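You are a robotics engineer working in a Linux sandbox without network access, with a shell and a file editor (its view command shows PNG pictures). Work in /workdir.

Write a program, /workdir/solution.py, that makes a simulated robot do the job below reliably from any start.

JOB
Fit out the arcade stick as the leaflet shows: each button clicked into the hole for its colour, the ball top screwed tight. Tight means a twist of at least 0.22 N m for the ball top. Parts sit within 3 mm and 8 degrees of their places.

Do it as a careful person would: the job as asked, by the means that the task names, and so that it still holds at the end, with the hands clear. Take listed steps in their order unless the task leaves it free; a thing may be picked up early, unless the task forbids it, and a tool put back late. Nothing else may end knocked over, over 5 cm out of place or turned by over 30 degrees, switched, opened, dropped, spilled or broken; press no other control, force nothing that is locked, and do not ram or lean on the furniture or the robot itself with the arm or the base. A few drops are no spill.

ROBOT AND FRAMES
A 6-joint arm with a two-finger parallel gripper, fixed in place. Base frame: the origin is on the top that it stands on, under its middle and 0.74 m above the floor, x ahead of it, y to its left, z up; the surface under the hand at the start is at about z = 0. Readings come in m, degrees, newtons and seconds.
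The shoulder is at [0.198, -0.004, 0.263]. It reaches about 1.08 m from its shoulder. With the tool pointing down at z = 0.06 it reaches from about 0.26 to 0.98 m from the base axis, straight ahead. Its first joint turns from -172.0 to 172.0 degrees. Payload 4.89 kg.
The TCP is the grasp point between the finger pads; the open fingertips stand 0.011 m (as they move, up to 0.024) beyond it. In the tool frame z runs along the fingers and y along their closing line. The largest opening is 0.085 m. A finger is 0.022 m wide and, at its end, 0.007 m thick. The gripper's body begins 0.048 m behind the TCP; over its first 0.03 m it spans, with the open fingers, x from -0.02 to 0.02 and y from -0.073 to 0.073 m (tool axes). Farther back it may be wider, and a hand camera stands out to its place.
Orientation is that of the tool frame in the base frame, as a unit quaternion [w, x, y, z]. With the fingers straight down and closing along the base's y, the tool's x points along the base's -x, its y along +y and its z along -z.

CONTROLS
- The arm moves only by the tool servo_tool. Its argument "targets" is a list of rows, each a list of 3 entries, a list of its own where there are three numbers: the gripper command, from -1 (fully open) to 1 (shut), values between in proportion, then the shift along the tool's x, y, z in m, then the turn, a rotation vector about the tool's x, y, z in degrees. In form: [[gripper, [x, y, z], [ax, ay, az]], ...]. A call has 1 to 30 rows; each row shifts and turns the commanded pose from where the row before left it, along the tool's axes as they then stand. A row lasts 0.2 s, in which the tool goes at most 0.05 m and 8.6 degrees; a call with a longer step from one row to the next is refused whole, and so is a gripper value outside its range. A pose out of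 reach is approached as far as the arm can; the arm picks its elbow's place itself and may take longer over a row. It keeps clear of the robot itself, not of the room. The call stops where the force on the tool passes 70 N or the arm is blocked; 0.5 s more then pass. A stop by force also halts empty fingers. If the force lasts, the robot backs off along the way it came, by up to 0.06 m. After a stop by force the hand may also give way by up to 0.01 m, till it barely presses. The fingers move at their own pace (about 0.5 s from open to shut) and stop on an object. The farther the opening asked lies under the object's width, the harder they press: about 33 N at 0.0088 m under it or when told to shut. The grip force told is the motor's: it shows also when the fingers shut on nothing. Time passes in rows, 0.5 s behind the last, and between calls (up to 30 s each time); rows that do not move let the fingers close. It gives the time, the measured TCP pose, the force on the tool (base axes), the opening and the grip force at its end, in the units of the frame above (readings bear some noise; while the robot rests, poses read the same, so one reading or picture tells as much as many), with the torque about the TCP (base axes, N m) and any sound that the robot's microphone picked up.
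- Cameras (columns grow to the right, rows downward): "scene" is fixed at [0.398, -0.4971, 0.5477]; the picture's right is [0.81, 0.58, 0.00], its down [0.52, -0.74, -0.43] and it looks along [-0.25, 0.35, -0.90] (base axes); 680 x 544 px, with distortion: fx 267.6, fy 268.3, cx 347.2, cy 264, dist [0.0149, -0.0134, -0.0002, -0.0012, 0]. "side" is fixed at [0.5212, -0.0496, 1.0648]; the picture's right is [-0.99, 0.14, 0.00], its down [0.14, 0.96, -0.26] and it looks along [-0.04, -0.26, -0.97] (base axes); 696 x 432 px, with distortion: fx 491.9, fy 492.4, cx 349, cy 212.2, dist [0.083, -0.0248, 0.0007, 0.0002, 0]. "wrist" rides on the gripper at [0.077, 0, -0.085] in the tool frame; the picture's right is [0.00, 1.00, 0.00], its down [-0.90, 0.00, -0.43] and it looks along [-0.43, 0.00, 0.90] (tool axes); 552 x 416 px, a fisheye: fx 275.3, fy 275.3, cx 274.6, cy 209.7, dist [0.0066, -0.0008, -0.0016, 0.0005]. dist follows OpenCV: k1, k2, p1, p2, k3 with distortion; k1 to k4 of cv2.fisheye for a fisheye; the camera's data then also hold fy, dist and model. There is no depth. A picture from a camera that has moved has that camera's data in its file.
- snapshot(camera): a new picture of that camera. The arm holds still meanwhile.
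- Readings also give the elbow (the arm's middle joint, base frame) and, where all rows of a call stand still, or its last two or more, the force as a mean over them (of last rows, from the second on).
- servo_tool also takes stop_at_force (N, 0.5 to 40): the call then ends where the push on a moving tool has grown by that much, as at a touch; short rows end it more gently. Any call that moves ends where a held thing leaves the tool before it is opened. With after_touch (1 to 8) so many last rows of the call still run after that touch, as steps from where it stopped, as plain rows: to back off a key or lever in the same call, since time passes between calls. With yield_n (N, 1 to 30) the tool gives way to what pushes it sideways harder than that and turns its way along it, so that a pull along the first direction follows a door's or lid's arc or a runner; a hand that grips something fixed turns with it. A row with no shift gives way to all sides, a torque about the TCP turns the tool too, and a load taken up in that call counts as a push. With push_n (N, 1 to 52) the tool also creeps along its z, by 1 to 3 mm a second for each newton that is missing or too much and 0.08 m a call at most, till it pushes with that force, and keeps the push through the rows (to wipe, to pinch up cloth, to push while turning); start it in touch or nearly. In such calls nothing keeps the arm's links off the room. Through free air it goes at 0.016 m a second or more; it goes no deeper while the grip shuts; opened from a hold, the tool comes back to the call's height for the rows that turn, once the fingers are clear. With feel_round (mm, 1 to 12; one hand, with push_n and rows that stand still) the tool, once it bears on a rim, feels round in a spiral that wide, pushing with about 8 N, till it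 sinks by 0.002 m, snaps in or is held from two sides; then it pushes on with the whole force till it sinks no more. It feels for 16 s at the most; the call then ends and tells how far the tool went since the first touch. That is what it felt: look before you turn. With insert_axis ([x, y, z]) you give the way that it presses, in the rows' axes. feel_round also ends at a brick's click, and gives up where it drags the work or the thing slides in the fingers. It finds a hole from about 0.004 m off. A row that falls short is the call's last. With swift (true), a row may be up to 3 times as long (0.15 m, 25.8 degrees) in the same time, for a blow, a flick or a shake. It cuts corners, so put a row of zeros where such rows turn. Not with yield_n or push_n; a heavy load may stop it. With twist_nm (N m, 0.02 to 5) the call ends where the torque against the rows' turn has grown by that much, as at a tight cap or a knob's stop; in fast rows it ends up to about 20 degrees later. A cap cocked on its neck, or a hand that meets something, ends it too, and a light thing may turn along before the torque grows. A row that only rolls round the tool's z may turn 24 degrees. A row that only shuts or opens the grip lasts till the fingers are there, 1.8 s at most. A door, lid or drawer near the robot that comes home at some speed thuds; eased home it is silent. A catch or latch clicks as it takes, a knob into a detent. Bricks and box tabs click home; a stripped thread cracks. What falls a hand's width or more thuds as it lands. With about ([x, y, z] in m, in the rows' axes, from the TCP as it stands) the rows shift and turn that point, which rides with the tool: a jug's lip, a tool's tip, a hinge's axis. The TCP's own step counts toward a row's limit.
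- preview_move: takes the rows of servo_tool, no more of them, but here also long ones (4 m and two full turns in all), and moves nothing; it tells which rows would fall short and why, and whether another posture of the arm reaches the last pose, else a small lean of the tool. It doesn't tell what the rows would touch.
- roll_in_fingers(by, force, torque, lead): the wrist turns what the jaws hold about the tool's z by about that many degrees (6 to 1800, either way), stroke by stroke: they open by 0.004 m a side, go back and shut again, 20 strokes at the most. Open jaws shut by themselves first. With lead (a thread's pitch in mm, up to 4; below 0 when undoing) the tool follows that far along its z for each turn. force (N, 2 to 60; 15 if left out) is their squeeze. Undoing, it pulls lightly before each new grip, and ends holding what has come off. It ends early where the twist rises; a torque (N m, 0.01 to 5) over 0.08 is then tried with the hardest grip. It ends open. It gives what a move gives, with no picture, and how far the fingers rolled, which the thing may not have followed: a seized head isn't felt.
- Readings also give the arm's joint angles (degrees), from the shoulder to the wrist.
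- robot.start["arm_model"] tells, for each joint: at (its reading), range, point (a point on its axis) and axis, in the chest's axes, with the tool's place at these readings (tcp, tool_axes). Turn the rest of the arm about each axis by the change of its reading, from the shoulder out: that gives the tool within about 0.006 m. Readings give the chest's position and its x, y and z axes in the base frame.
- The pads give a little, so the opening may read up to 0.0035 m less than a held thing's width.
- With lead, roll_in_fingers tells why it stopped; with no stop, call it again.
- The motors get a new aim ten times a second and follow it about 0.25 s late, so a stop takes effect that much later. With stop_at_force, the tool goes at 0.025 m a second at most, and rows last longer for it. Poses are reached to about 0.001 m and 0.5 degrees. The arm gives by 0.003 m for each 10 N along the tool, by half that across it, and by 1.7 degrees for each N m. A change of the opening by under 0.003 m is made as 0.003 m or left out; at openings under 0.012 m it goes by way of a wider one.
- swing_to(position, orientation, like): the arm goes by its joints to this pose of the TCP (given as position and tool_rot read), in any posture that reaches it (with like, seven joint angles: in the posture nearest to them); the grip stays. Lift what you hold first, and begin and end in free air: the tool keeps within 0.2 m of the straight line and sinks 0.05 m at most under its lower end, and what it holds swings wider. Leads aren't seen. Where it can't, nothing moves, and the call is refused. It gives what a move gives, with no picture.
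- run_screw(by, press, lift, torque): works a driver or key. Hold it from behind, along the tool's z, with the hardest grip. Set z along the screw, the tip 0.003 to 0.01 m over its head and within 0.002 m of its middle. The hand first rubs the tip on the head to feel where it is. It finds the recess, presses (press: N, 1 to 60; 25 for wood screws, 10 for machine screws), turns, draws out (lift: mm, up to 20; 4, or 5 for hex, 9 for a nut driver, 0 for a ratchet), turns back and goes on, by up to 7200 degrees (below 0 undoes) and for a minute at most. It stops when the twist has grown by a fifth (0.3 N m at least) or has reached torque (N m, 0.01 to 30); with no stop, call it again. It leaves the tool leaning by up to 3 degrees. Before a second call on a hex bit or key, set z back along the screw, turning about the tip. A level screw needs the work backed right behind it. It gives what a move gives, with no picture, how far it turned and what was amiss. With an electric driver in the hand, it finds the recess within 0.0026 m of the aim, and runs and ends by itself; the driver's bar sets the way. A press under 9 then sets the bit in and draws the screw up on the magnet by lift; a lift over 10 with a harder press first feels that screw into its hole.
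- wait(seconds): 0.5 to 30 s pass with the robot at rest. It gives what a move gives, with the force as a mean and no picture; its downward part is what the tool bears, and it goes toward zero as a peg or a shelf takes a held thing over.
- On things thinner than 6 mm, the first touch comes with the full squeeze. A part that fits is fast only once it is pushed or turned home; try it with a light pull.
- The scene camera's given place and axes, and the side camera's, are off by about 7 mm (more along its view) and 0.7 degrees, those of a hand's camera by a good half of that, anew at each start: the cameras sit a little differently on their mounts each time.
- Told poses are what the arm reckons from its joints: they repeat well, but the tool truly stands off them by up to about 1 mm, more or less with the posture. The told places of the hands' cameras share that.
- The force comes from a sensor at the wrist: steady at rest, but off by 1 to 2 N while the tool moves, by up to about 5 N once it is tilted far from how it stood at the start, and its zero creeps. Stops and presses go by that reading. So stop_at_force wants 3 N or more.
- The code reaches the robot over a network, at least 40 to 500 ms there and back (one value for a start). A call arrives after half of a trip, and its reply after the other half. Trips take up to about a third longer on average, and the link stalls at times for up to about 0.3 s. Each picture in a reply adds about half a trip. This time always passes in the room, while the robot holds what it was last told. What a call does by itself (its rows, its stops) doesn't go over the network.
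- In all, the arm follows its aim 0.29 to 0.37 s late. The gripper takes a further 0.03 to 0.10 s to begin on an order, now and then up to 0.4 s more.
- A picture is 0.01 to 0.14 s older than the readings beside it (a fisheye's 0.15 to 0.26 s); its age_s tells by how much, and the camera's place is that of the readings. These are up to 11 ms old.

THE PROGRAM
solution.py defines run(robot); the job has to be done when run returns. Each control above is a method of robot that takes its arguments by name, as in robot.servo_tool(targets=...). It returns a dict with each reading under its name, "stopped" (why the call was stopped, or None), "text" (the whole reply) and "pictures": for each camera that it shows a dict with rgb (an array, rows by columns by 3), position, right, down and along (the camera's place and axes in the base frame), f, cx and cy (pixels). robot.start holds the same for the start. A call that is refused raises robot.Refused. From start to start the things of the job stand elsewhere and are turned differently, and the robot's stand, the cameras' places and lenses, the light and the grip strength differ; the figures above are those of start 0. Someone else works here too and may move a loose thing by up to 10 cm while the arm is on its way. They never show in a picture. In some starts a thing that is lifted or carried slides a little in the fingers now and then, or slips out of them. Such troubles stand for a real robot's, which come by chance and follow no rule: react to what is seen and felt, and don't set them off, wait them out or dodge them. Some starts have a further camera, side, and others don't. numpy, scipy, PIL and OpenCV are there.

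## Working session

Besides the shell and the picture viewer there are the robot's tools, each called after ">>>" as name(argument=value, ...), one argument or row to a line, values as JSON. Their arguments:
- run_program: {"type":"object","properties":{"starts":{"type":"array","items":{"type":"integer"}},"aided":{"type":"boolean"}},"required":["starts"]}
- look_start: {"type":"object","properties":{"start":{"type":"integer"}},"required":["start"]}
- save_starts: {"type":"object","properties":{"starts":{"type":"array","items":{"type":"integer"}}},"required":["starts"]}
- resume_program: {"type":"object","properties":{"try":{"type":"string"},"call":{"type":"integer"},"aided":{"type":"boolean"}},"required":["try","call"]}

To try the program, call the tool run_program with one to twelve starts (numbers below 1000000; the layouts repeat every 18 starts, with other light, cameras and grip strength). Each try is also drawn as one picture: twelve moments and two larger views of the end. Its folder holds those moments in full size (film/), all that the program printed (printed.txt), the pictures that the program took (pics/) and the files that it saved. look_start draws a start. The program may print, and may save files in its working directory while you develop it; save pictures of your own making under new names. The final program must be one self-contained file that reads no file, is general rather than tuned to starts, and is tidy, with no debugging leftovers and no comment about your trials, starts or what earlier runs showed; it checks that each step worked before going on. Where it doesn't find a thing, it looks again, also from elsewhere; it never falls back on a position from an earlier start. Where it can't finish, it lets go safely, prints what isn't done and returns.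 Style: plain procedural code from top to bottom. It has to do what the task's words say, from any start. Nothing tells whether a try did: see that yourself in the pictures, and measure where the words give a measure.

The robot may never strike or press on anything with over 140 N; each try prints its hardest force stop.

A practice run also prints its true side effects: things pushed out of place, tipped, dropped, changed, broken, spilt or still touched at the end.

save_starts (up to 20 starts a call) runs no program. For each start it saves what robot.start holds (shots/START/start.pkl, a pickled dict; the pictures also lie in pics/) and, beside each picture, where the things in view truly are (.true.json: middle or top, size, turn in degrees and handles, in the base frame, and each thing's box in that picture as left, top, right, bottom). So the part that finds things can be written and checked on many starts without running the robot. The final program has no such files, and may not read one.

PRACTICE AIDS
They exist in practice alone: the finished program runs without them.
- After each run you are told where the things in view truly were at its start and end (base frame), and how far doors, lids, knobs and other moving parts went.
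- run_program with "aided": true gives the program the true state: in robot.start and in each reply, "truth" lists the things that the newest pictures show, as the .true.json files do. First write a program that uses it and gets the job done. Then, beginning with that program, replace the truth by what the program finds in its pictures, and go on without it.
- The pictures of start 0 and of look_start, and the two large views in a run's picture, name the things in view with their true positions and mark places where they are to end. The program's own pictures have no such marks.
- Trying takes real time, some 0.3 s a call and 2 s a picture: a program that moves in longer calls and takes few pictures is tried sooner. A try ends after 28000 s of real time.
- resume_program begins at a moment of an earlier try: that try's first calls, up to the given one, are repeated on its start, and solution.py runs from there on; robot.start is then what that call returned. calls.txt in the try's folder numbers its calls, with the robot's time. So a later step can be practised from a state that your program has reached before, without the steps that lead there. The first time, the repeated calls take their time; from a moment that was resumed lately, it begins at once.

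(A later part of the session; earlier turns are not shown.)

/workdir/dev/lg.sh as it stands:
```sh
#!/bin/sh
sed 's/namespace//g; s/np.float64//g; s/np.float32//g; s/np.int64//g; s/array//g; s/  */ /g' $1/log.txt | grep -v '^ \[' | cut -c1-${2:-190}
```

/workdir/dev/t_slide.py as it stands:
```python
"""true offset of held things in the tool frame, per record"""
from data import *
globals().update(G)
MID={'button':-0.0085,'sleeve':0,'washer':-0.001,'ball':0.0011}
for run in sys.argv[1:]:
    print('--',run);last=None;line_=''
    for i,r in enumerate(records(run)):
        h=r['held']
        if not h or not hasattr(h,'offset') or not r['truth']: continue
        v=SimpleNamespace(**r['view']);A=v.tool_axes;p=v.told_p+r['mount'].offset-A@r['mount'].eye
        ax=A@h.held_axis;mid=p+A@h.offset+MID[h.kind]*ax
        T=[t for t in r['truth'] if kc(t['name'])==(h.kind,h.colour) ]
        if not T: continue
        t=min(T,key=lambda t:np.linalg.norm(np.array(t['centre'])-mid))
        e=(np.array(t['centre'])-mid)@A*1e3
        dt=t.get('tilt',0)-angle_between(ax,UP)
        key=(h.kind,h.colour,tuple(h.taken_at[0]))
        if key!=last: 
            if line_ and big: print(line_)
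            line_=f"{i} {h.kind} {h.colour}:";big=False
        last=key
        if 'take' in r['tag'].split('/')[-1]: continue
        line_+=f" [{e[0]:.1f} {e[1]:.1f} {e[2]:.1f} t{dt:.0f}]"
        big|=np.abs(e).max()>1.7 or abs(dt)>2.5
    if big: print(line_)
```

>>> run_program(
  starts=[58,65,66,68,71,74,75,76,83,85,86,87],
  aided=true,
)

```text
start 58: the program ran to its end; ended at 516 s after 315 calls; force stops 0; side effects: none; picture: runs/022_start58/film.png
truly, at the start (base frame, m): shaft sleeve middle [0.354, -0.122, 0.023], turned 160.0 degrees; dust washer middle [0.305, -0.04, 0.02], turned -90.0 degrees; red arcade button middle [0.455, -0.703, 0.015], turned 124.0 degrees; orange arcade button middle [0.25, -0.708, 0.015], turned 105.0 degrees; yellow arcade button middle [0.197, -0.523, 0.023], turned 129.0 degrees; white arcade button middle [0.27, -0.572, 0.023], turned 101.0 degrees; blue arcade button middle [0.426, -0.518, 0.023], turned 161.0 degrees; teal arcade button middle [0.207, -0.62, 0.023], turned -90.0 degrees; green arcade button middle [0.127, -0.599, 0.016], turned -96.0 degrees; white arcade button middle [0.325, -0.708, 0.015], turned -112.0 degrees; ball top middle [0.431, -0.014, 0.024], turned 70.0 degrees; arcade stick case middle [0.305, -0.32, 0.054], turned -90.0 degrees; green project board middle [0.305, -0.32, 0.012], turned -90.0 degrees
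truly, at the end (base frame, m): shaft sleeve middle [0.354, -0.122, 0.023], turned 160.0 degrees; dust washer middle [0.305, -0.04, 0.02], turned -90.0 degrees; red arcade button middle [0.321, -0.324, 0.054], turned 124.0 degrees; orange arcade button middle [0.335, -0.36, 0.054], turned 174.0 degrees; yellow arcade button middle [0.335, -0.397, 0.054], turned -131.0 degrees; white arcade button middle [0.288, -0.426, 0.054], turned 116.0 degrees; blue arcade button middle [0.426, -0.518, 0.023], turned 161.0 degrees; teal arcade button middle [0.207, -0.62, 0.023], turned -90.0 degrees; green arcade button middle [0.127, -0.599, 0.016], turned -96.0 degrees; white arcade button middle [0.328, -0.433, 0.054], turned 117.0 degrees; ball top middle [0.431, -0.014, 0.024], turned 70.0 degrees; arcade stick case middle [0.305, -0.32, 0.054], turned -90.0 degrees

start 65: the program ran to its end; ended at 799 s after 460 calls; force stops 0; side effects: none; picture: runs/022_start65/film.png
truly, at the start (base frame, m): shaft sleeve middle [0.551, 0.066, 0.023], turned -67.0 degrees; dust washer middle [0.385, 0.046, 0.02], turned -45.0 degrees; red arcade button middle [0.623, -0.447, 0.016], turned -41.0 degrees; orange arcade button middle [0.717, -0.472, 0.023], turned -40.0 degrees; yellow arcade button middle [0.728, -0.362, 0.023], turned 126.0 degrees; white arcade button middle [0.876, -0.195, 0.016], turned 165.0 degrees; blue arcade button middle [0.782, -0.216, 0.023], turned -40.0 degrees; teal arcade button middle [0.822, -0.447, 0.015], turned 132.0 degrees; green arcade button middle [0.922, -0.24, 0.016], turned -50.0 degrees; white arcade button middle [0.776, -0.301, 0.023], turned 140.0 degrees; ball top middle [0.457, 0.085, 0.024],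 turned 85.0 degrees; leaflet middle [0.767, 0.032, 0.133], turned -45.0 degrees
truly, at the end (base frame, m): shaft sleeve middle [0.551, 0.066, 0.023], turned -67.0 degrees; dust washer middle [0.386, 0.046, 0.02], turned -45.0 degrees; red arcade button middle [0.598, -0.144, 0.054], turned 73.0 degrees; orange arcade button middle [0.633, -0.159, 0.054], turned -25.0 degrees; yellow arcade button middle [0.659, -0.185, 0.054], turned 147.0 degrees; white arcade button middle [0.647, -0.239, 0.054], turned 151.0 degrees; blue arcade button middle [0.782, -0.216, 0.023], turned -40.0 degrees; teal arcade button middle [0.842, -0.432, 0.016], turned 126.0 degrees; green arcade button middle [0.626, -0.209, 0.054], turned 164.0 degrees; white arcade button middle [0.68, -0.216, 0.054], turned 140.0 degrees; ball top middle [0.457, 0.085, 0.024], turned 85.0 degrees; arcade stick case middle [0.583, -0.152, 0.054], turned -45.0 degrees; green project board middle [0.583, -0.152, 0.012], turned -45.0 degrees; leaflet middle [0.767, 0.032, 0.133], turned -45.0 degrees

start 66: the program ran to its end; ended at 908 s after 461 calls; force stops 0; side effects: none; picture: runs/022_start66/film.png
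truly, at the start (base frame, m): shaft sleeve middle [0.803, -0.229, 0.023], turned 162.0 degrees; dust washer middle [0.86, -0.205, 0.02], turned -180.0 degrees; red arcade button middle [0.349, -0.038, 0.016], turned 176.0 degrees; orange arcade button middle [0.322, -0.325, 0.023], turned 171.0 degrees; yellow arcade button middle [0.375, -0.173, 0.023], turned 180.0 degrees; white arcade button middle [0.19, -0.255, 0.015], turned -74.0 degrees; blue arcade button middle [0.375, -0.305, 0.023], turned 180.0 degrees; teal arcade button middle [0.187, -0.149, 0.015], turned -135.0 degrees; green arcade button middle [0.355, -0.239, 0.023], turned 180.0 degrees; white arcade button middle [0.266, -0.333, 0.023], turned -63.0 degrees; ball top middle [0.794, -0.158, 0.024], turned -159.0 degrees; arcade stick case middle [0.58, -0.205, 0.054], turned 180.0 degrees; green project board middle [0.58, -0.205, 0.012], turned 180.0 degrees; leaflet middle [0.58, -0.465, 0.133], turned 180.0 degrees
truly, at the end (base frame, m): shaft sleeve middle [0.666, -0.203, 0.074], turned 145.0 degrees; dust washer middle [0.666, -0.203, 0.061], turned 171.0 degrees; red arcade button middle [0.577, -0.221, 0.054], turned 156.0 degrees; orange arcade button middle [0.541, -0.235, 0.054], turned 162.0 degrees; yellow arcade button middle [0.504, -0.235, 0.054], turned -176.0 degrees; white arcade button middle [0.468, -0.228, 0.054], turned -27.0 degrees; blue arcade button middle [0.584, -0.181, 0.054], turned -179.0 degrees; teal arcade button middle [0.547, -0.195, 0.054], turned -86.0 degrees; green arcade button middle [0.511, -0.195, 0.054], turned -116.0 degrees; white arcade button middle [0.474, -0.188, 0.054], turned -14.0 degrees; ball top middle [0.666, -0.202, 0.105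], turned 159.0 degrees; arcade stick case middle [0.581, -0.205, 0.054], turned -180.0 degrees; green project board middle [0.58, -0.205, 0.012], turned 180.0 degrees; leaflet middle [0.58, -0.465, 0.133], turned 180.0 degrees

start 68: the program ran to its end; ended at 1096 s after 507 calls; force stops 0; side effects: none; picture: runs/022_start68/film.png
truly, at the start (base frame, m): shaft sleeve middle [0.784, -0.237, 0.023], turned -147.0 degrees; dust washer middle [0.86, -0.205, 0.02], turned -180.0 degrees; red arcade button middle [0.389, -0.076, 0.023], turned -82.0 degrees; orange arcade button middle [0.315, -0.328, 0.023], turned -95.0 degrees; yellow arcade button middle [0.375, -0.173, 0.023], turned -180.0 degrees; white arcade button middle [0.321, -0.241, 0.023], turned -176.0 degrees; blue arcade button middle [0.375, -0.305, 0.023], turned -180.0 degrees; teal arcade button middle [0.268, -0.028, 0.016], turned -2.0 degrees; green arcade button middle [0.188, -0.268, 0.015], turned 121.0 degrees; white arcade button middle [0.306, -0.141, 0.023], turned 93.0 degrees; ball top middle [0.797, -0.099, 0.024], turned 77.0 degrees
truly, at the end (base frame, m): shaft sleeve middle [0.666, -0.203, 0.074], turned -138.0 degrees; dust washer middle [0.666, -0.203, 0.061], turned 178.0 degrees; red arcade button middle [0.577, -0.221, 0.054], turned -12.0 degrees; orange arcade button middle [0.54, -0.235, 0.054], turned -102.0 degrees; yellow arcade button middle [0.504, -0.235, 0.054], turned -169.0 degrees; white arcade button middle [0.467, -0.228, 0.054], turned -156.0 degrees; blue arcade button middle [0.584, -0.181, 0.054], turned -146.0 degrees; teal arcade button middle [0.547, -0.195, 0.054], turned -132.0 degrees; green arcade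 button middle [0.511, -0.195, 0.054], turned 155.0 degrees; white arcade button middle [0.474, -0.188, 0.054], turned 94.0 degrees; ball top middle [0.666, -0.203, 0.105], turned 37.0 degrees; arcade stick case middle [0.581, -0.205, 0.054], turned -180.0 degrees; green project board middle [0.58, -0.205, 0.012], turned 180.0 degrees; leaflet middle [0.58, -0.465, 0.133], turned 180.0 degrees

start 71: the program ran to its end; ended at 970 s after 410 calls; force stops 0; side effects: none; picture: runs/022_start71/film.png
truly, at the start (base frame, m): shaft sleeve middle [0.406, -0.22, 0.023], turned -155.0 degrees; dust washer middle [0.305, -0.14, 0.02], turned -90.0 degrees; red arcade button middle [0.36, -0.8, 0.015], turned -41.0 degrees; orange arcade button middle [0.397, -0.737, 0.023], turned -19.0 degrees; yellow arcade button middle [0.202, -0.646, 0.023], turned 107.0 degrees; white arcade button middle [0.275, -0.813, 0.015], turned -90.0 degrees; blue arcade button middle [0.422, -0.64, 0.023], turned 86.0 degrees; teal arcade button middle [0.126, -0.732, 0.016], turned -91.0 degrees; green arcade button middle [0.328, -0.682, 0.023], turned 141.0 degrees; white arcade button middle [0.257, -0.69, 0.023], turned 102.0 degrees; ball top middle [0.296, -0.207, 0.024], turned 101.0 degrees; arcade stick case middle [0.305, -0.42, 0.054], turned -90.0 degrees; green project board middle [0.305, -0.42, 0.012], turned -90.0 degrees; leaflet middle [0.565, -0.42, 0.133], turned -90.0 degrees
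truly, at the end (base frame, m): shaft sleeve middle [0.302, -0.333, 0.074], turned 175.0 degrees; dust washer middle [0.303, -0.333, 0.061], turned -110.0 degrees; red arcade button middle [0.321, -0.422, 0.054], turned -16.0 degrees; orange arcade button middle [0.335, -0.458, 0.054], turned -13.0 degrees; yellow arcade button middle [0.335, -0.495, 0.054], turned 130.0 degrees; white arcade button middle [0.328, -0.531, 0.054], turned -77.0 degrees; blue arcade button middle [0.281, -0.415, 0.054], turned 124.0 degrees; teal arcade button middle [0.295, -0.451, 0.054], turned -176.0 degrees; green arcade button middle [0.295, -0.488, 0.054], turned 133.0 degrees; white arcade button middle [0.288, -0.524, 0.054], turned 107.0 degrees; ball top middle [0.302, -0.333, 0.105], turned 73.0 degrees; arcade stick case middle [0.305, -0.418, 0.054], turned -90.0 degrees; green project board middle [0.305, -0.42, 0.012], turned -90.0 degrees; leaflet middle [0.565, -0.42, 0.133], turned -90.0 degrees

start 74: the program ran to its end; ended at 911 s after 447 calls; force stops 0; side effects: none; picture: runs/022_start74/film.png
truly, at the start (base frame, m): shaft sleeve middle [0.822, -0.38, 0.023], turned 49.0 degrees; dust washer middle [0.91, -0.305, 0.02], turned -180.0 degrees; red arcade button middle [0.235, -0.32, 0.015], turned -127.0 degrees; orange arcade button middle [0.415, -0.2, 0.023], turned -172.0 degrees; yellow arcade button middle [0.337, -0.368, 0.023], turned -76.0 degrees; white arcade button middle [0.319, -0.221, 0.023], turned -177.0 degrees; blue arcade button middle [0.425, -0.405, 0.023], turned 180.0 degrees; teal arcade button middle [0.26, -0.251, 0.015], turned 83.0 degrees; green arcade button middle [0.405, -0.339, 0.023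], turned 180.0 degrees; white arcade button middle [0.237, -0.382, 0.015], turned -104.0 degrees; ball top middle [0.94, -0.368, 0.024], turned -21.0 degrees; arcade stick case middle [0.63, -0.305, 0.054], turned 180.0 degrees; green project board middle [0.63, -0.305, 0.012], turned 180.0 degrees
truly, at the end (base frame, m): shaft sleeve middle [0.716, -0.302, 0.074], turned 44.0 degrees; dust washer middle [0.716, -0.302, 0.061], turned -179.0 degrees; red arcade button middle [0.627, -0.321, 0.054], turned -140.0 degrees; orange arcade button middle [0.59, -0.335, 0.054], turned 130.0 degrees; yellow arcade button middle [0.554, -0.335, 0.054], turned -49.0 degrees; white arcade button middle [0.524, -0.288, 0.054], turned 137.0 degrees; blue arcade button middle [0.634, -0.281, 0.054], turned -90.0 degrees; teal arcade button middle [0.597, -0.295, 0.054], turned 49.0 degrees; green arcade button middle [0.561, -0.295, 0.054], turned -124.0 degrees; white arcade button middle [0.517, -0.328, 0.054], turned -71.0 degrees; ball top middle [0.716, -0.302, 0.105], turned -91.0 degrees; arcade stick case middle [0.631, -0.305, 0.054], turned -180.0 degrees; green project board middle [0.63, -0.305, 0.012], turned 180.0 degrees; leaflet middle [0.63, -0.565, 0.133], turned 180.0 degrees

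start 75: the program ran to its end; ended at 940 s after 458 calls; force stops 0; side effects: none; picture: runs/022_start75/film.png
truly, at the start (base frame, m): shaft sleeve middle [0.711, -0.433, 0.023], turned 71.0 degrees; dust washer middle [0.86, -0.305, 0.02], turned 180.0 degrees; red arcade button middle [0.366, -0.281, 0.023], turned -66.0 degrees; orange arcade button middle [0.299, -0.269, 0.023], turned 109.0 degrees; yellow arcade button middle [0.195, -0.265, 0.015], turned 26.0 degrees; white arcade button middle [0.189, -0.331, 0.015], turned -101.0 degrees; blue arcade button middle [0.383, -0.357, 0.023], turned 119.0 degrees; teal arcade button middle [0.295, -0.391, 0.023], turned -33.0 degrees; green arcade button middle [0.289, -0.333, 0.023], turned -162.0 degrees; white arcade button middle [0.308, -0.483, 0.016], turned 175.0 degrees; ball top middle [0.821, -0.177, 0.024], turned -125.0 degrees; arcade stick case middle [0.58, -0.305, 0.054], turned 180.0 degrees; green project board middle [0.58, -0.305, 0.012], turned 180.0 degrees
truly, at the end (base frame, m): shaft sleeve middle [0.666, -0.302, 0.074], turned 83.0 degrees; dust washer middle [0.667, -0.302, 0.061], turned 174.0 degrees; red arcade button middle [0.577, -0.321, 0.054], turned -124.0 degrees; orange arcade button middle [0.541, -0.335, 0.054], turned -162.0 degrees; yellow arcade button middle [0.504, -0.335, 0.054], turned 57.0 degrees; white arcade button middle [0.468, -0.328, 0.054], turned -61.0 degrees; blue arcade button middle [0.584, -0.28, 0.054], turned 141.0 degrees; teal arcade button middle [0.548, -0.295, 0.054], turned -136.0 degrees; green arcade button middle [0.511, -0.295, 0.054], turned -88.0 degrees; white arcade button middle [0.475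, -0.288, 0.054], turned -86.0 degrees; ball top middle [0.666, -0.302, 0.105], turned -161.0 degrees; arcade stick case middle [0.581, -0.305, 0.054], turned -180.0 degrees; green project board middle [0.58, -0.305, 0.012], turned -180.0 degrees; leaflet middle [0.673, -0.567, 0.133], turned 180.0 degrees

start 76: the program ran to its end; ended at 479 s after 275 calls; force stops 0; side effects: none; picture: runs/022_start76/film.png
truly, at the start (base frame, m): shaft sleeve middle [0.354, -0.122, 0.023], turned 160.0 degrees; dust washer middle [0.305, -0.04, 0.02], turned -90.0 degrees; red arcade button middle [0.455, -0.703, 0.015], turned 124.0 degrees; orange arcade button middle [0.25, -0.708, 0.015], turned 105.0 degrees; yellow arcade button middle [0.197, -0.523, 0.023], turned 129.0 degrees; white arcade button middle [0.27, -0.572, 0.023], turned 101.0 degrees; blue arcade button middle [0.426, -0.518, 0.023], turned 161.0 degrees; teal arcade button middle [0.207, -0.62, 0.023], turned -90.0 degrees; green arcade button middle [0.127, -0.599, 0.016], turned -96.0 degrees; white arcade button middle [0.325, -0.708, 0.015], turned -112.0 degrees; ball top middle [0.431, -0.014, 0.024], turned 70.0 degrees; leaflet middle [0.565, -0.32, 0.133], turned -90.0 degrees; arcade stick case middle [0.305, -0.32, 0.054], turned -90.0 degrees; green project board middle [0.305, -0.32, 0.012], turned -90.0 degrees
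truly, at the end (base frame, m): shaft sleeve middle [0.354, -0.122, 0.023], turned 160.0 degrees; dust washer middle [0.305, -0.04, 0.02], turned -90.0 degrees; red arcade button middle [0.321, -0.324, 0.054], turned 159.0 degrees; orange arcade button middle [0.335, -0.36, 0.054], turned -154.0 degrees; yellow arcade button middle [0.335, -0.397, 0.054], turned 160.0 degrees; white arcade button middle [0.328, -0.433, 0.054], turned 116.0 degrees; blue arcade button middle [0.426, -0.518, 0.023], turned 161.0 degrees; teal arcade button middle [0.207, -0.62, 0.023], turned -90.0 degrees; green arcade button middle [0.127, -0.599, 0.016], turned -96.0 degrees; white arcade button middle [0.288, -0.426, 0.054], turned -119.0 degrees; ball top middle [0.431, -0.014, 0.024], turned 70.0 degrees; arcade stick case middle [0.305, -0.32, 0.054], turned -90.0 degrees; green project board middle [0.305, -0.32, 0.012], turned -90.0 degrees

start 83: the program ran to its end; ended at 968 s after 514 calls; force stops 0; side effects: none; picture: runs/022_start83/film.png
truly, at the start (base frame, m): shaft sleeve middle [0.551, 0.066, 0.023], turned -67.0 degrees; dust washer middle [0.385, 0.046, 0.02], turned -45.0 degrees; red arcade button middle [0.623, -0.447, 0.016], turned -41.0 degrees; orange arcade button middle [0.717, -0.472, 0.023], turned -40.0 degrees; yellow arcade button middle [0.728, -0.362, 0.023], turned 126.0 degrees; white arcade button middle [0.876, -0.195, 0.016], turned 165.0 degrees; blue arcade button middle [0.782, -0.216, 0.023], turned -40.0 degrees; teal arcade button middle [0.822, -0.447, 0.015], turned 132.0 degrees; green arcade button middle [0.922, -0.24, 0.016], turned -50.0 degrees; white arcade button middle [0.776, -0.301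, 0.023], turned 140.0 degrees; ball top middle [0.457, 0.085, 0.024], turned 85.0 degrees; arcade stick case middle [0.583, -0.152, 0.054], turned -45.0 degrees; green project board middle [0.583, -0.152, 0.012], turned -45.0 degrees; leaflet middle [0.767, 0.032, 0.133], turned -45.0 degrees
truly, at the end (base frame, m): shaft sleeve middle [0.521, -0.093, 0.074], turned -83.0 degrees; dust washer middle [0.521, -0.094, 0.061], turned -54.0 degrees; red arcade button middle [0.596, -0.143, 0.054], turned 71.0 degrees; orange arcade button middle [0.632, -0.159, 0.054], turned -25.0 degrees; yellow arcade button middle [0.658, -0.184, 0.054], turned 176.0 degrees; white arcade button middle [0.646, -0.238, 0.054], turned 159.0 degrees; blue arcade button middle [0.563, -0.166, 0.054], turned -26.0 degrees; teal arcade button middle [0.599, -0.182, 0.054], turned -86.0 degrees; green arcade button middle [0.625, -0.208, 0.054], turned -161.0 degrees; white arcade button middle [0.679, -0.215, 0.054], turned 139.0 degrees; ball top middle [0.52, -0.093, 0.105], turned 40.0 degrees; arcade stick case middle [0.582, -0.151, 0.054], turned -45.0 degrees; green project board middle [0.583, -0.152, 0.012], turned -45.0 degrees; leaflet middle [0.767, 0.032, 0.133], turned -45.0 degrees

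start 85: the program ran to its end; ended at 958 s after 442 calls; force stops 0; side effects: none; picture: runs/022_start85/film.png
truly, at the start (base frame, m): shaft sleeve middle [0.65, -0.384, 0.023], turned 110.0 degrees; dust washer middle [0.91, -0.255, 0.02], turned -180.0 degrees; red arcade button middle [0.409, -0.138, 0.023], turned -62.0 degrees; orange arcade button middle [0.356, -0.304, 0.023], turned -92.0 degrees; yellow arcade button middle [0.425, -0.223, 0.023], turned -180.0 degrees; white arcade button middle [0.249, -0.41, 0.015], turned 78.0 degrees; blue arcade button middle [0.425, -0.355, 0.023], turned -180.0 degrees; teal arcade button middle [0.343, -0.08, 0.016], turned -172.0 degrees; green arcade button middle [0.372, -0.246, 0.023], turned -139.0 degrees; white arcade button middle [0.239, -0.193, 0.015], turned -73.0 degrees; ball top middle [0.878, -0.2, 0.024], turned -30.0 degrees
truly, at the end (base frame, m): shaft sleeve middle [0.716, -0.253, 0.074], turned 125.0 degrees; dust washer middle [0.716, -0.253, 0.061], turned 173.0 degrees; red arcade button middle [0.626, -0.27, 0.054], turned -145.0 degrees; orange arcade button middle [0.59, -0.284, 0.054], turned -3.0 degrees; yellow arcade button middle [0.553, -0.284, 0.054], turned -179.0 degrees; white arcade button middle [0.517, -0.277, 0.054], turned 117.0 degrees; blue arcade button middle [0.633, -0.23, 0.054], turned 167.0 degrees; teal arcade button middle [0.597, -0.244, 0.054], turned 105.0 degrees; green arcade button middle [0.56, -0.244, 0.054], turned -47.0 degrees; white arcade button middle [0.524, -0.237, 0.054], turned -19.0 degrees; ball top middle [0.715, -0.253, 0.105], turned -68.0 degrees; arcade stick case middle [0.63, -0.254, 0.054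], turned 180.0 degrees; green project board middle [0.63, -0.255, 0.012], turned 180.0 degrees; leaflet middle [0.628, -0.517, 0.133], turned -179.0 degrees

start 86: the program ran to its end; ended at 954 s after 429 calls; force stops 0; side effects: none; picture: runs/022_start86/film.png
truly, at the start (base frame, m): shaft sleeve middle [0.784, -0.237, 0.023], turned -147.0 degrees; dust washer middle [0.86, -0.205, 0.02], turned -180.0 degrees; red arcade button middle [0.389, -0.076, 0.023], turned -82.0 degrees; orange arcade button middle [0.315, -0.328, 0.023], turned -95.0 degrees; yellow arcade button middle [0.375, -0.173, 0.023], turned -180.0 degrees; white arcade button middle [0.321, -0.241, 0.023], turned -176.0 degrees; blue arcade button middle [0.375, -0.305, 0.023], turned -180.0 degrees; teal arcade button middle [0.268, -0.028, 0.016], turned -2.0 degrees; green arcade button middle [0.188, -0.268, 0.015], turned 121.0 degrees; white arcade button middle [0.306, -0.141, 0.023], turned 93.0 degrees; ball top middle [0.797, -0.099, 0.024], turned 77.0 degrees
truly, at the end (base frame, m): shaft sleeve middle [0.666, -0.202, 0.074], turned -142.0 degrees; dust washer middle [0.665, -0.203, 0.061], turned 171.0 degrees; red arcade button middle [0.577, -0.221, 0.054], turned -161.0 degrees; orange arcade button middle [0.54, -0.235, 0.054], turned -125.0 degrees; yellow arcade button middle [0.504, -0.235, 0.054], turned 135.0 degrees; white arcade button middle [0.474, -0.188, 0.054], turned 162.0 degrees; blue arcade button middle [0.584, -0.181, 0.054], turned 180.0 degrees; teal arcade button middle [0.547, -0.195, 0.054], turned 116.0 degrees; green arcade button middle [0.511, -0.195, 0.054], turned -141.0 degrees; white arcade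 button middle [0.467, -0.228, 0.054], turned 167.0 degrees; ball top middle [0.666, -0.202, 0.105], turned 45.0 degrees; arcade stick case middle [0.581, -0.205, 0.054], turned -180.0 degrees; green project board middle [0.58, -0.205, 0.012], turned -180.0 degrees; leaflet middle [0.58, -0.465, 0.133], turned 180.0 degrees

start 87: the program ran to its end; ended at 814 s after 445 calls; force stops 0; side effects: none; picture: runs/022_start87/film.png
truly, at the start (base frame, m): shaft sleeve middle [0.434, -0.427, 0.023], turned -38.0 degrees; dust washer middle [0.305, -0.14, 0.02], turned -90.0 degrees; red arcade button middle [0.451, -0.81, 0.015], turned 95.0 degrees; orange arcade button middle [0.347, -0.704, 0.023], turned 23.0 degrees; yellow arcade button middle [0.231, -0.629, 0.023], turned -42.0 degrees; white arcade button middle [0.479, -0.687, 0.016], turned 85.0 degrees; blue arcade button middle [0.368, -0.612, 0.023], turned 83.0 degrees; teal arcade button middle [0.179, -0.718, 0.023], turned -55.0 degrees; green arcade button middle [0.269, -0.804, 0.015], turned 58.0 degrees; white arcade button middle [0.248, -0.716, 0.023], turned 45.0 degrees; ball top middle [0.366, -0.128, 0.024], turned -179.0 degrees; arcade stick case middle [0.305, -0.42, 0.054], turned -90.0 degrees; green project board middle [0.305, -0.42, 0.012], turned -90.0 degrees
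truly, at the end (base frame, m): shaft sleeve middle [0.303, -0.333, 0.074], turned -34.0 degrees; dust washer middle [0.302, -0.334, 0.061], turned -46.0 degrees; red arcade button middle [0.321, -0.422, 0.054], turned 35.0 degrees; orange arcade button middle [0.335, -0.458, 0.054], turned 34.0 degrees; yellow arcade button middle [0.335, -0.495, 0.054], turned -26.0 degrees; white arcade button middle [0.288, -0.524, 0.054], turned -155.0 degrees; blue arcade button middle [0.281, -0.415, 0.054], turned 113.0 degrees; teal arcade button middle [0.295, -0.451, 0.054], turned -19.0 degrees; green arcade button middle [0.295, -0.488, 0.054], turned -56.0 degrees; white arcade button middle [0.328, -0.531, 0.054], turned 64.0 degrees; ball top middle [0.303, -0.333, 0.105], turned 130.0 degrees; arcade stick case middle [0.305, -0.418, 0.054], turned -90.0 degrees; green project board middle [0.305, -0.42, 0.012], turned -90.0 degrees; leaflet middle [0.565, -0.42, 0.133], turned -90.0 degrees
```

```bash
cd /workdir; for s in 58 76; do echo "--- $s"; dev/lg.sh runs/022_start$s 190 | sed -n '/== button green/,$p' | head -12; done; echo "--- 65"; dev/lg.sh runs/022_start65 190 | sed -n '/== button teal/,$p' | grep -v "^line up" | head -50
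```

```text
--- 58
== button green 374.3
measure green 2 ('button', ([ 0.1188, -0.5991, 0.0154]), ([-0.9956, 0.0235, 0.0909]), ([0.73, 0.74, 0.52, 0.5 ]))
plan button green 86.0 (([ 0.033, 0. , 0.005, 0. , -20. , 0. , 0. ]), True, 'tilt', (65.0), ([ 0.0648, -0.0134, 0.0922]), (20.0))
The green button: the way to the part was not free.
SETBACK out of reach, approached as far as the arm can

== button green 391.3
measure green 2 ('button', ([ 0.1189, -0.5992, 0.0165]), ([-0.9871, 0.0134, 0.1595]), ([0.73, 0.75, 0.39, 0.38]))
plan button green 80.0 (([ 0.033, 0. , 0.005, 0. , -20. , 0. , 0. ]), True, 'tilt', (61.0), ([ 0.0648, -0.0134, 0.0922]), (20.0))
The green button: the way to the part was not free.
SETBACK out of reach, approached as far as the arm can

--- 76
== button green 329.9
measure green 2 ('button', ([ 0.1192, -0.5993, 0.0159]), ([-0.9982, 0.0078, 0.0589]), ([0.77, 0.79, 0.68, 0.54]))
plan button green 89.0 (([ 0.033, 0. , 0.005, 0. , -20. , 0. , 0. ]), True, 'tilt', (67.0), ([ 0.0648, -0.0134, 0.0922]), (20.0))
The green button: the way to the part was not free.
SETBACK out of reach, approached as far as the arm can

== button green 347.8
measure green 2 ('button', ([ 0.1191, -0.599 , 0.0165]), ([-0.9898, 0.0158, 0.1414]), ([0.81, 0.82, 0.49, 0.4 ]))
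plan button green 83.0 (([ 0.033, 0. , 0.005, 0. , -20. , 0. , 0. ]), True, 'tilt', (62.0), ([ 0.0648, -0.0134, 0.0922]), (20.0))
The green button: the way to the part was not free.
SETBACK out of reach, approached as far as the arm can

--- 65
== button teal 597.0
measure teal 2 ('button', ([ 0.8223, -0.4473, 0.0239]), ([0., 0., 1.]), ([0.67, 0.78, 0.52, 0.47]))
plan button teal 47.0 (([ 0.033, 0. , 0.003, 0. , 0. , 0. , 30. ]), True, 'tilt', (0.0), ([ 0.0337, -0.0103, 0.0953]), (0.0))
before grasp [ 0.1075 -0.2128 -0.022 ] 0.61
in hand button [-4.6017 -0.4442 4.5593] 1.5 0.66
The teal button: the part was lost in lifting.
SETBACK stopped in row 7: the held thing left the tool; the commanded pose is now the measured one

== button teal 628.3
measure teal 2 ('button', ([ 0.8496, -0.428 , 0.0172]), ([0.8088, 0.5717, 0.1374]), ([0.83, 0.83, 0.58, 0.53]))
plan button teal 217.0 (([ 0.033, 0. , 0.005, 0. , 66. , 0. , 0. ]), False, 'tilt', (19.0), ([ 0.2583, -0.1045, 0.0394]), (66.0))
before grasp [-0.383 0.0861 0.0272] 0.81
The teal button: the fingers met something.
SETBACK stopped in row 10: the force on the tool changed by as much as was asked; the commanded pose now lies on the row's line, as far along as the tool got

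== button teal 653.1
measure teal 2 ('button', ([ 0.8495, -0.4277, 0.0175]), ([0.8052, 0.5783, 0.1312]), ([0.88, 0.93, 0.85, 0.6 ]))
plan button teal 222.0 (([ 0.033, 0. , 0.005, 0. , 66. , 0. , 0. ]), False, 'tilt', (19.0), ([ 0.2583, -0.1045, 0.0394]), (66.0))
before grasp [ 0.0024 0.2312 -0.0115] 0.8
The teal button: the fingers met something.
SETBACK stopped in row 8: the force on the tool changed by as much as was asked; the commanded pose now lies on the row's line, as far along as the tool got

== button teal 676.8
measure teal 2 ('button', ([ 0.8494, -0.4276, 0.0171]), ([0.794 , 0.5923, 0.1367]), ([0.8 , 0.86, 0.72, 0.58]))
plan button teal 225.0 (([ 0.033, 0. , 0.005, 0. , 66. , 0. , 0. ]), False, 'tilt', (19.0), ([ 0.2583, -0.1045, 0.0394]), (66.0))
before grasp [-0.3039 -0.5106 0.0243] 0.84
The teal button: the fingers met something.
SETBACK stopped in row 10: the force on the tool changed by as much as was asked; the commanded pose now lies on the row's line, as far along as the tool got

== button teal 700.8
measure teal 2 ('button', ([ 0.8495, -0.4276, 0.0177]), ([0.7972, 0.5846, 0.1509]), ([0.87, 0.9 , 0.77, 0.58]))
plan button teal 224.0 (([ 0.033, 0. , 0.005, 0. , 66. , 0. , 0. ]), False, 'tilt', (18.0), ([ 0.2583, -0.1045, 0.0394]), (66.0))
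before grasp [-0.0018 0.2127 0.0003] 0.85
The teal button: the fingers met something.
SETBACK stopped in row 10: the force on the tool changed by as much as was asked; the commanded pose now lies on the row's line, as far along as the tool got

== button teal 724.6
measure teal 2 ('button', ([ 0.8493, -0.4278, 0.017 ]), ([0.8015, 0.5832, 0.1323]), ([0.9 , 0.94, 0.83, 0.58]))
plan button teal 223.0 (([ 0.033, 0. , 0.005, 0. , 66. , 0. , 0. ]), False, 'tilt', (19.0), ([ 0.2583, -0.1045, 0.0394]), (66.0))
before grasp [-0.0599 0.0575 -0.0066] 0.84
The teal button: the fingers met something.
SETBACK stopped in row 9: the force on the tool changed by as much as was asked; the commanded pose now lies on the row's line, as far along as the tool got

== button teal 748.4
measure teal 2 ('button', ([ 0.8492, -0.428 , 0.0167]), ([0.7997, 0.5838, 0.14 ]), ([0.88, 0.91, 0.84, 0.58]))
plan button teal 221.0 (([ 0.033, 0. , 0.005, 0. , 66. , 0. , 0. ]), False, 'tilt', (19.0), ([ 0.2583, -0.1045, 0.0394]), (66.0))
before grasp [-0.4632 0.0305 0.033 ] 0.84
The teal button: the fingers met something.
SETBACK stopped in row 9: the force on the tool changed by as much as was asked; the commanded pose now lies on the row's line, as far along as the tool got
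```

```bash
cd /workdir && for s in 66 68 71 74 75 83 85 86 87; do echo "--- $s"; dev/lg.sh runs/022_start$s 100 | grep -E "^(The|SETBACK s|Stopped|Not done)"; echo felt $(grep -c "^felt" runs/022_start$s/log.txt); done; dev/py dev/t_slide.py runs/022_* | grep -v washer
```

```text
--- 66
felt 1
--- 68
The orange button: the part did not get there.
SETBACK stopped in row 14: the held thing left the tool; the commanded pose is now the measured one
The teal button: the part did not get there.
SETBACK stopped in row 10: the held thing left the tool; the commanded pose is now the measured one
felt 0
--- 71
felt 0
--- 74
felt 1
--- 75
felt 1
--- 83
felt 3
--- 85
felt 3
--- 86
felt 2
--- 87
felt 1
-- runs/022_start58
-- runs/022_start65
60 button white: [-0.7 -0.6 0.4 t3]
-- runs/022_start66
29 button orange: [0.2 0.1 1.7 t-0] [0.7 -0.2 1.8 t-0] [0.7 -0.2 1.9 t-0] [1.1 -0.6 1.6 t-0]
-- runs/022_start68
38 button orange: [-1.1 0.3 -1.9 t8]
68 button green: [0.6 0.9 3.6 t-0] [0.9 0.1 3.2 t1] [0.7 0.0 3.0 t1] [0.5 0.9 3.4 t-1]
-- runs/022_start71
68 button teal: [0.4 0.6 -0.6 t3] [0.7 0.7 -0.3 t3] [0.6 0.9 -0.5 t3] [0.9 0.9 -0.2 t3]
-- runs/022_start74
-- runs/022_start75
-- runs/022_start76
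-- runs/022_start83
56 button white: [-0.7 -1.8 -0.6 t2]
61 button white: [-1.0 -0.3 -1.3 t-0] [-1.1 1.1 -1.3 t-0] [-1.9 0.5 -1.0 t1]
70 button green: [0.2 -0.9 -1.4 t-5]
88 button teal: [0.8 0.6 -1.7 t-0] [1.0 0.7 -1.8 t1]
-- runs/022_start85
-- runs/022_start86
-- runs/022_start87
49 button white: [0.4 0.2 -0.3 t3]
89 sleeve brass: [-0.8 0.3 -1.8 t1] [-0.6 -0.1 -1.0 t-0] [-0.6 -0.1 -0.9 t-0] [0.0 -0.1 -0.8 t1]
```

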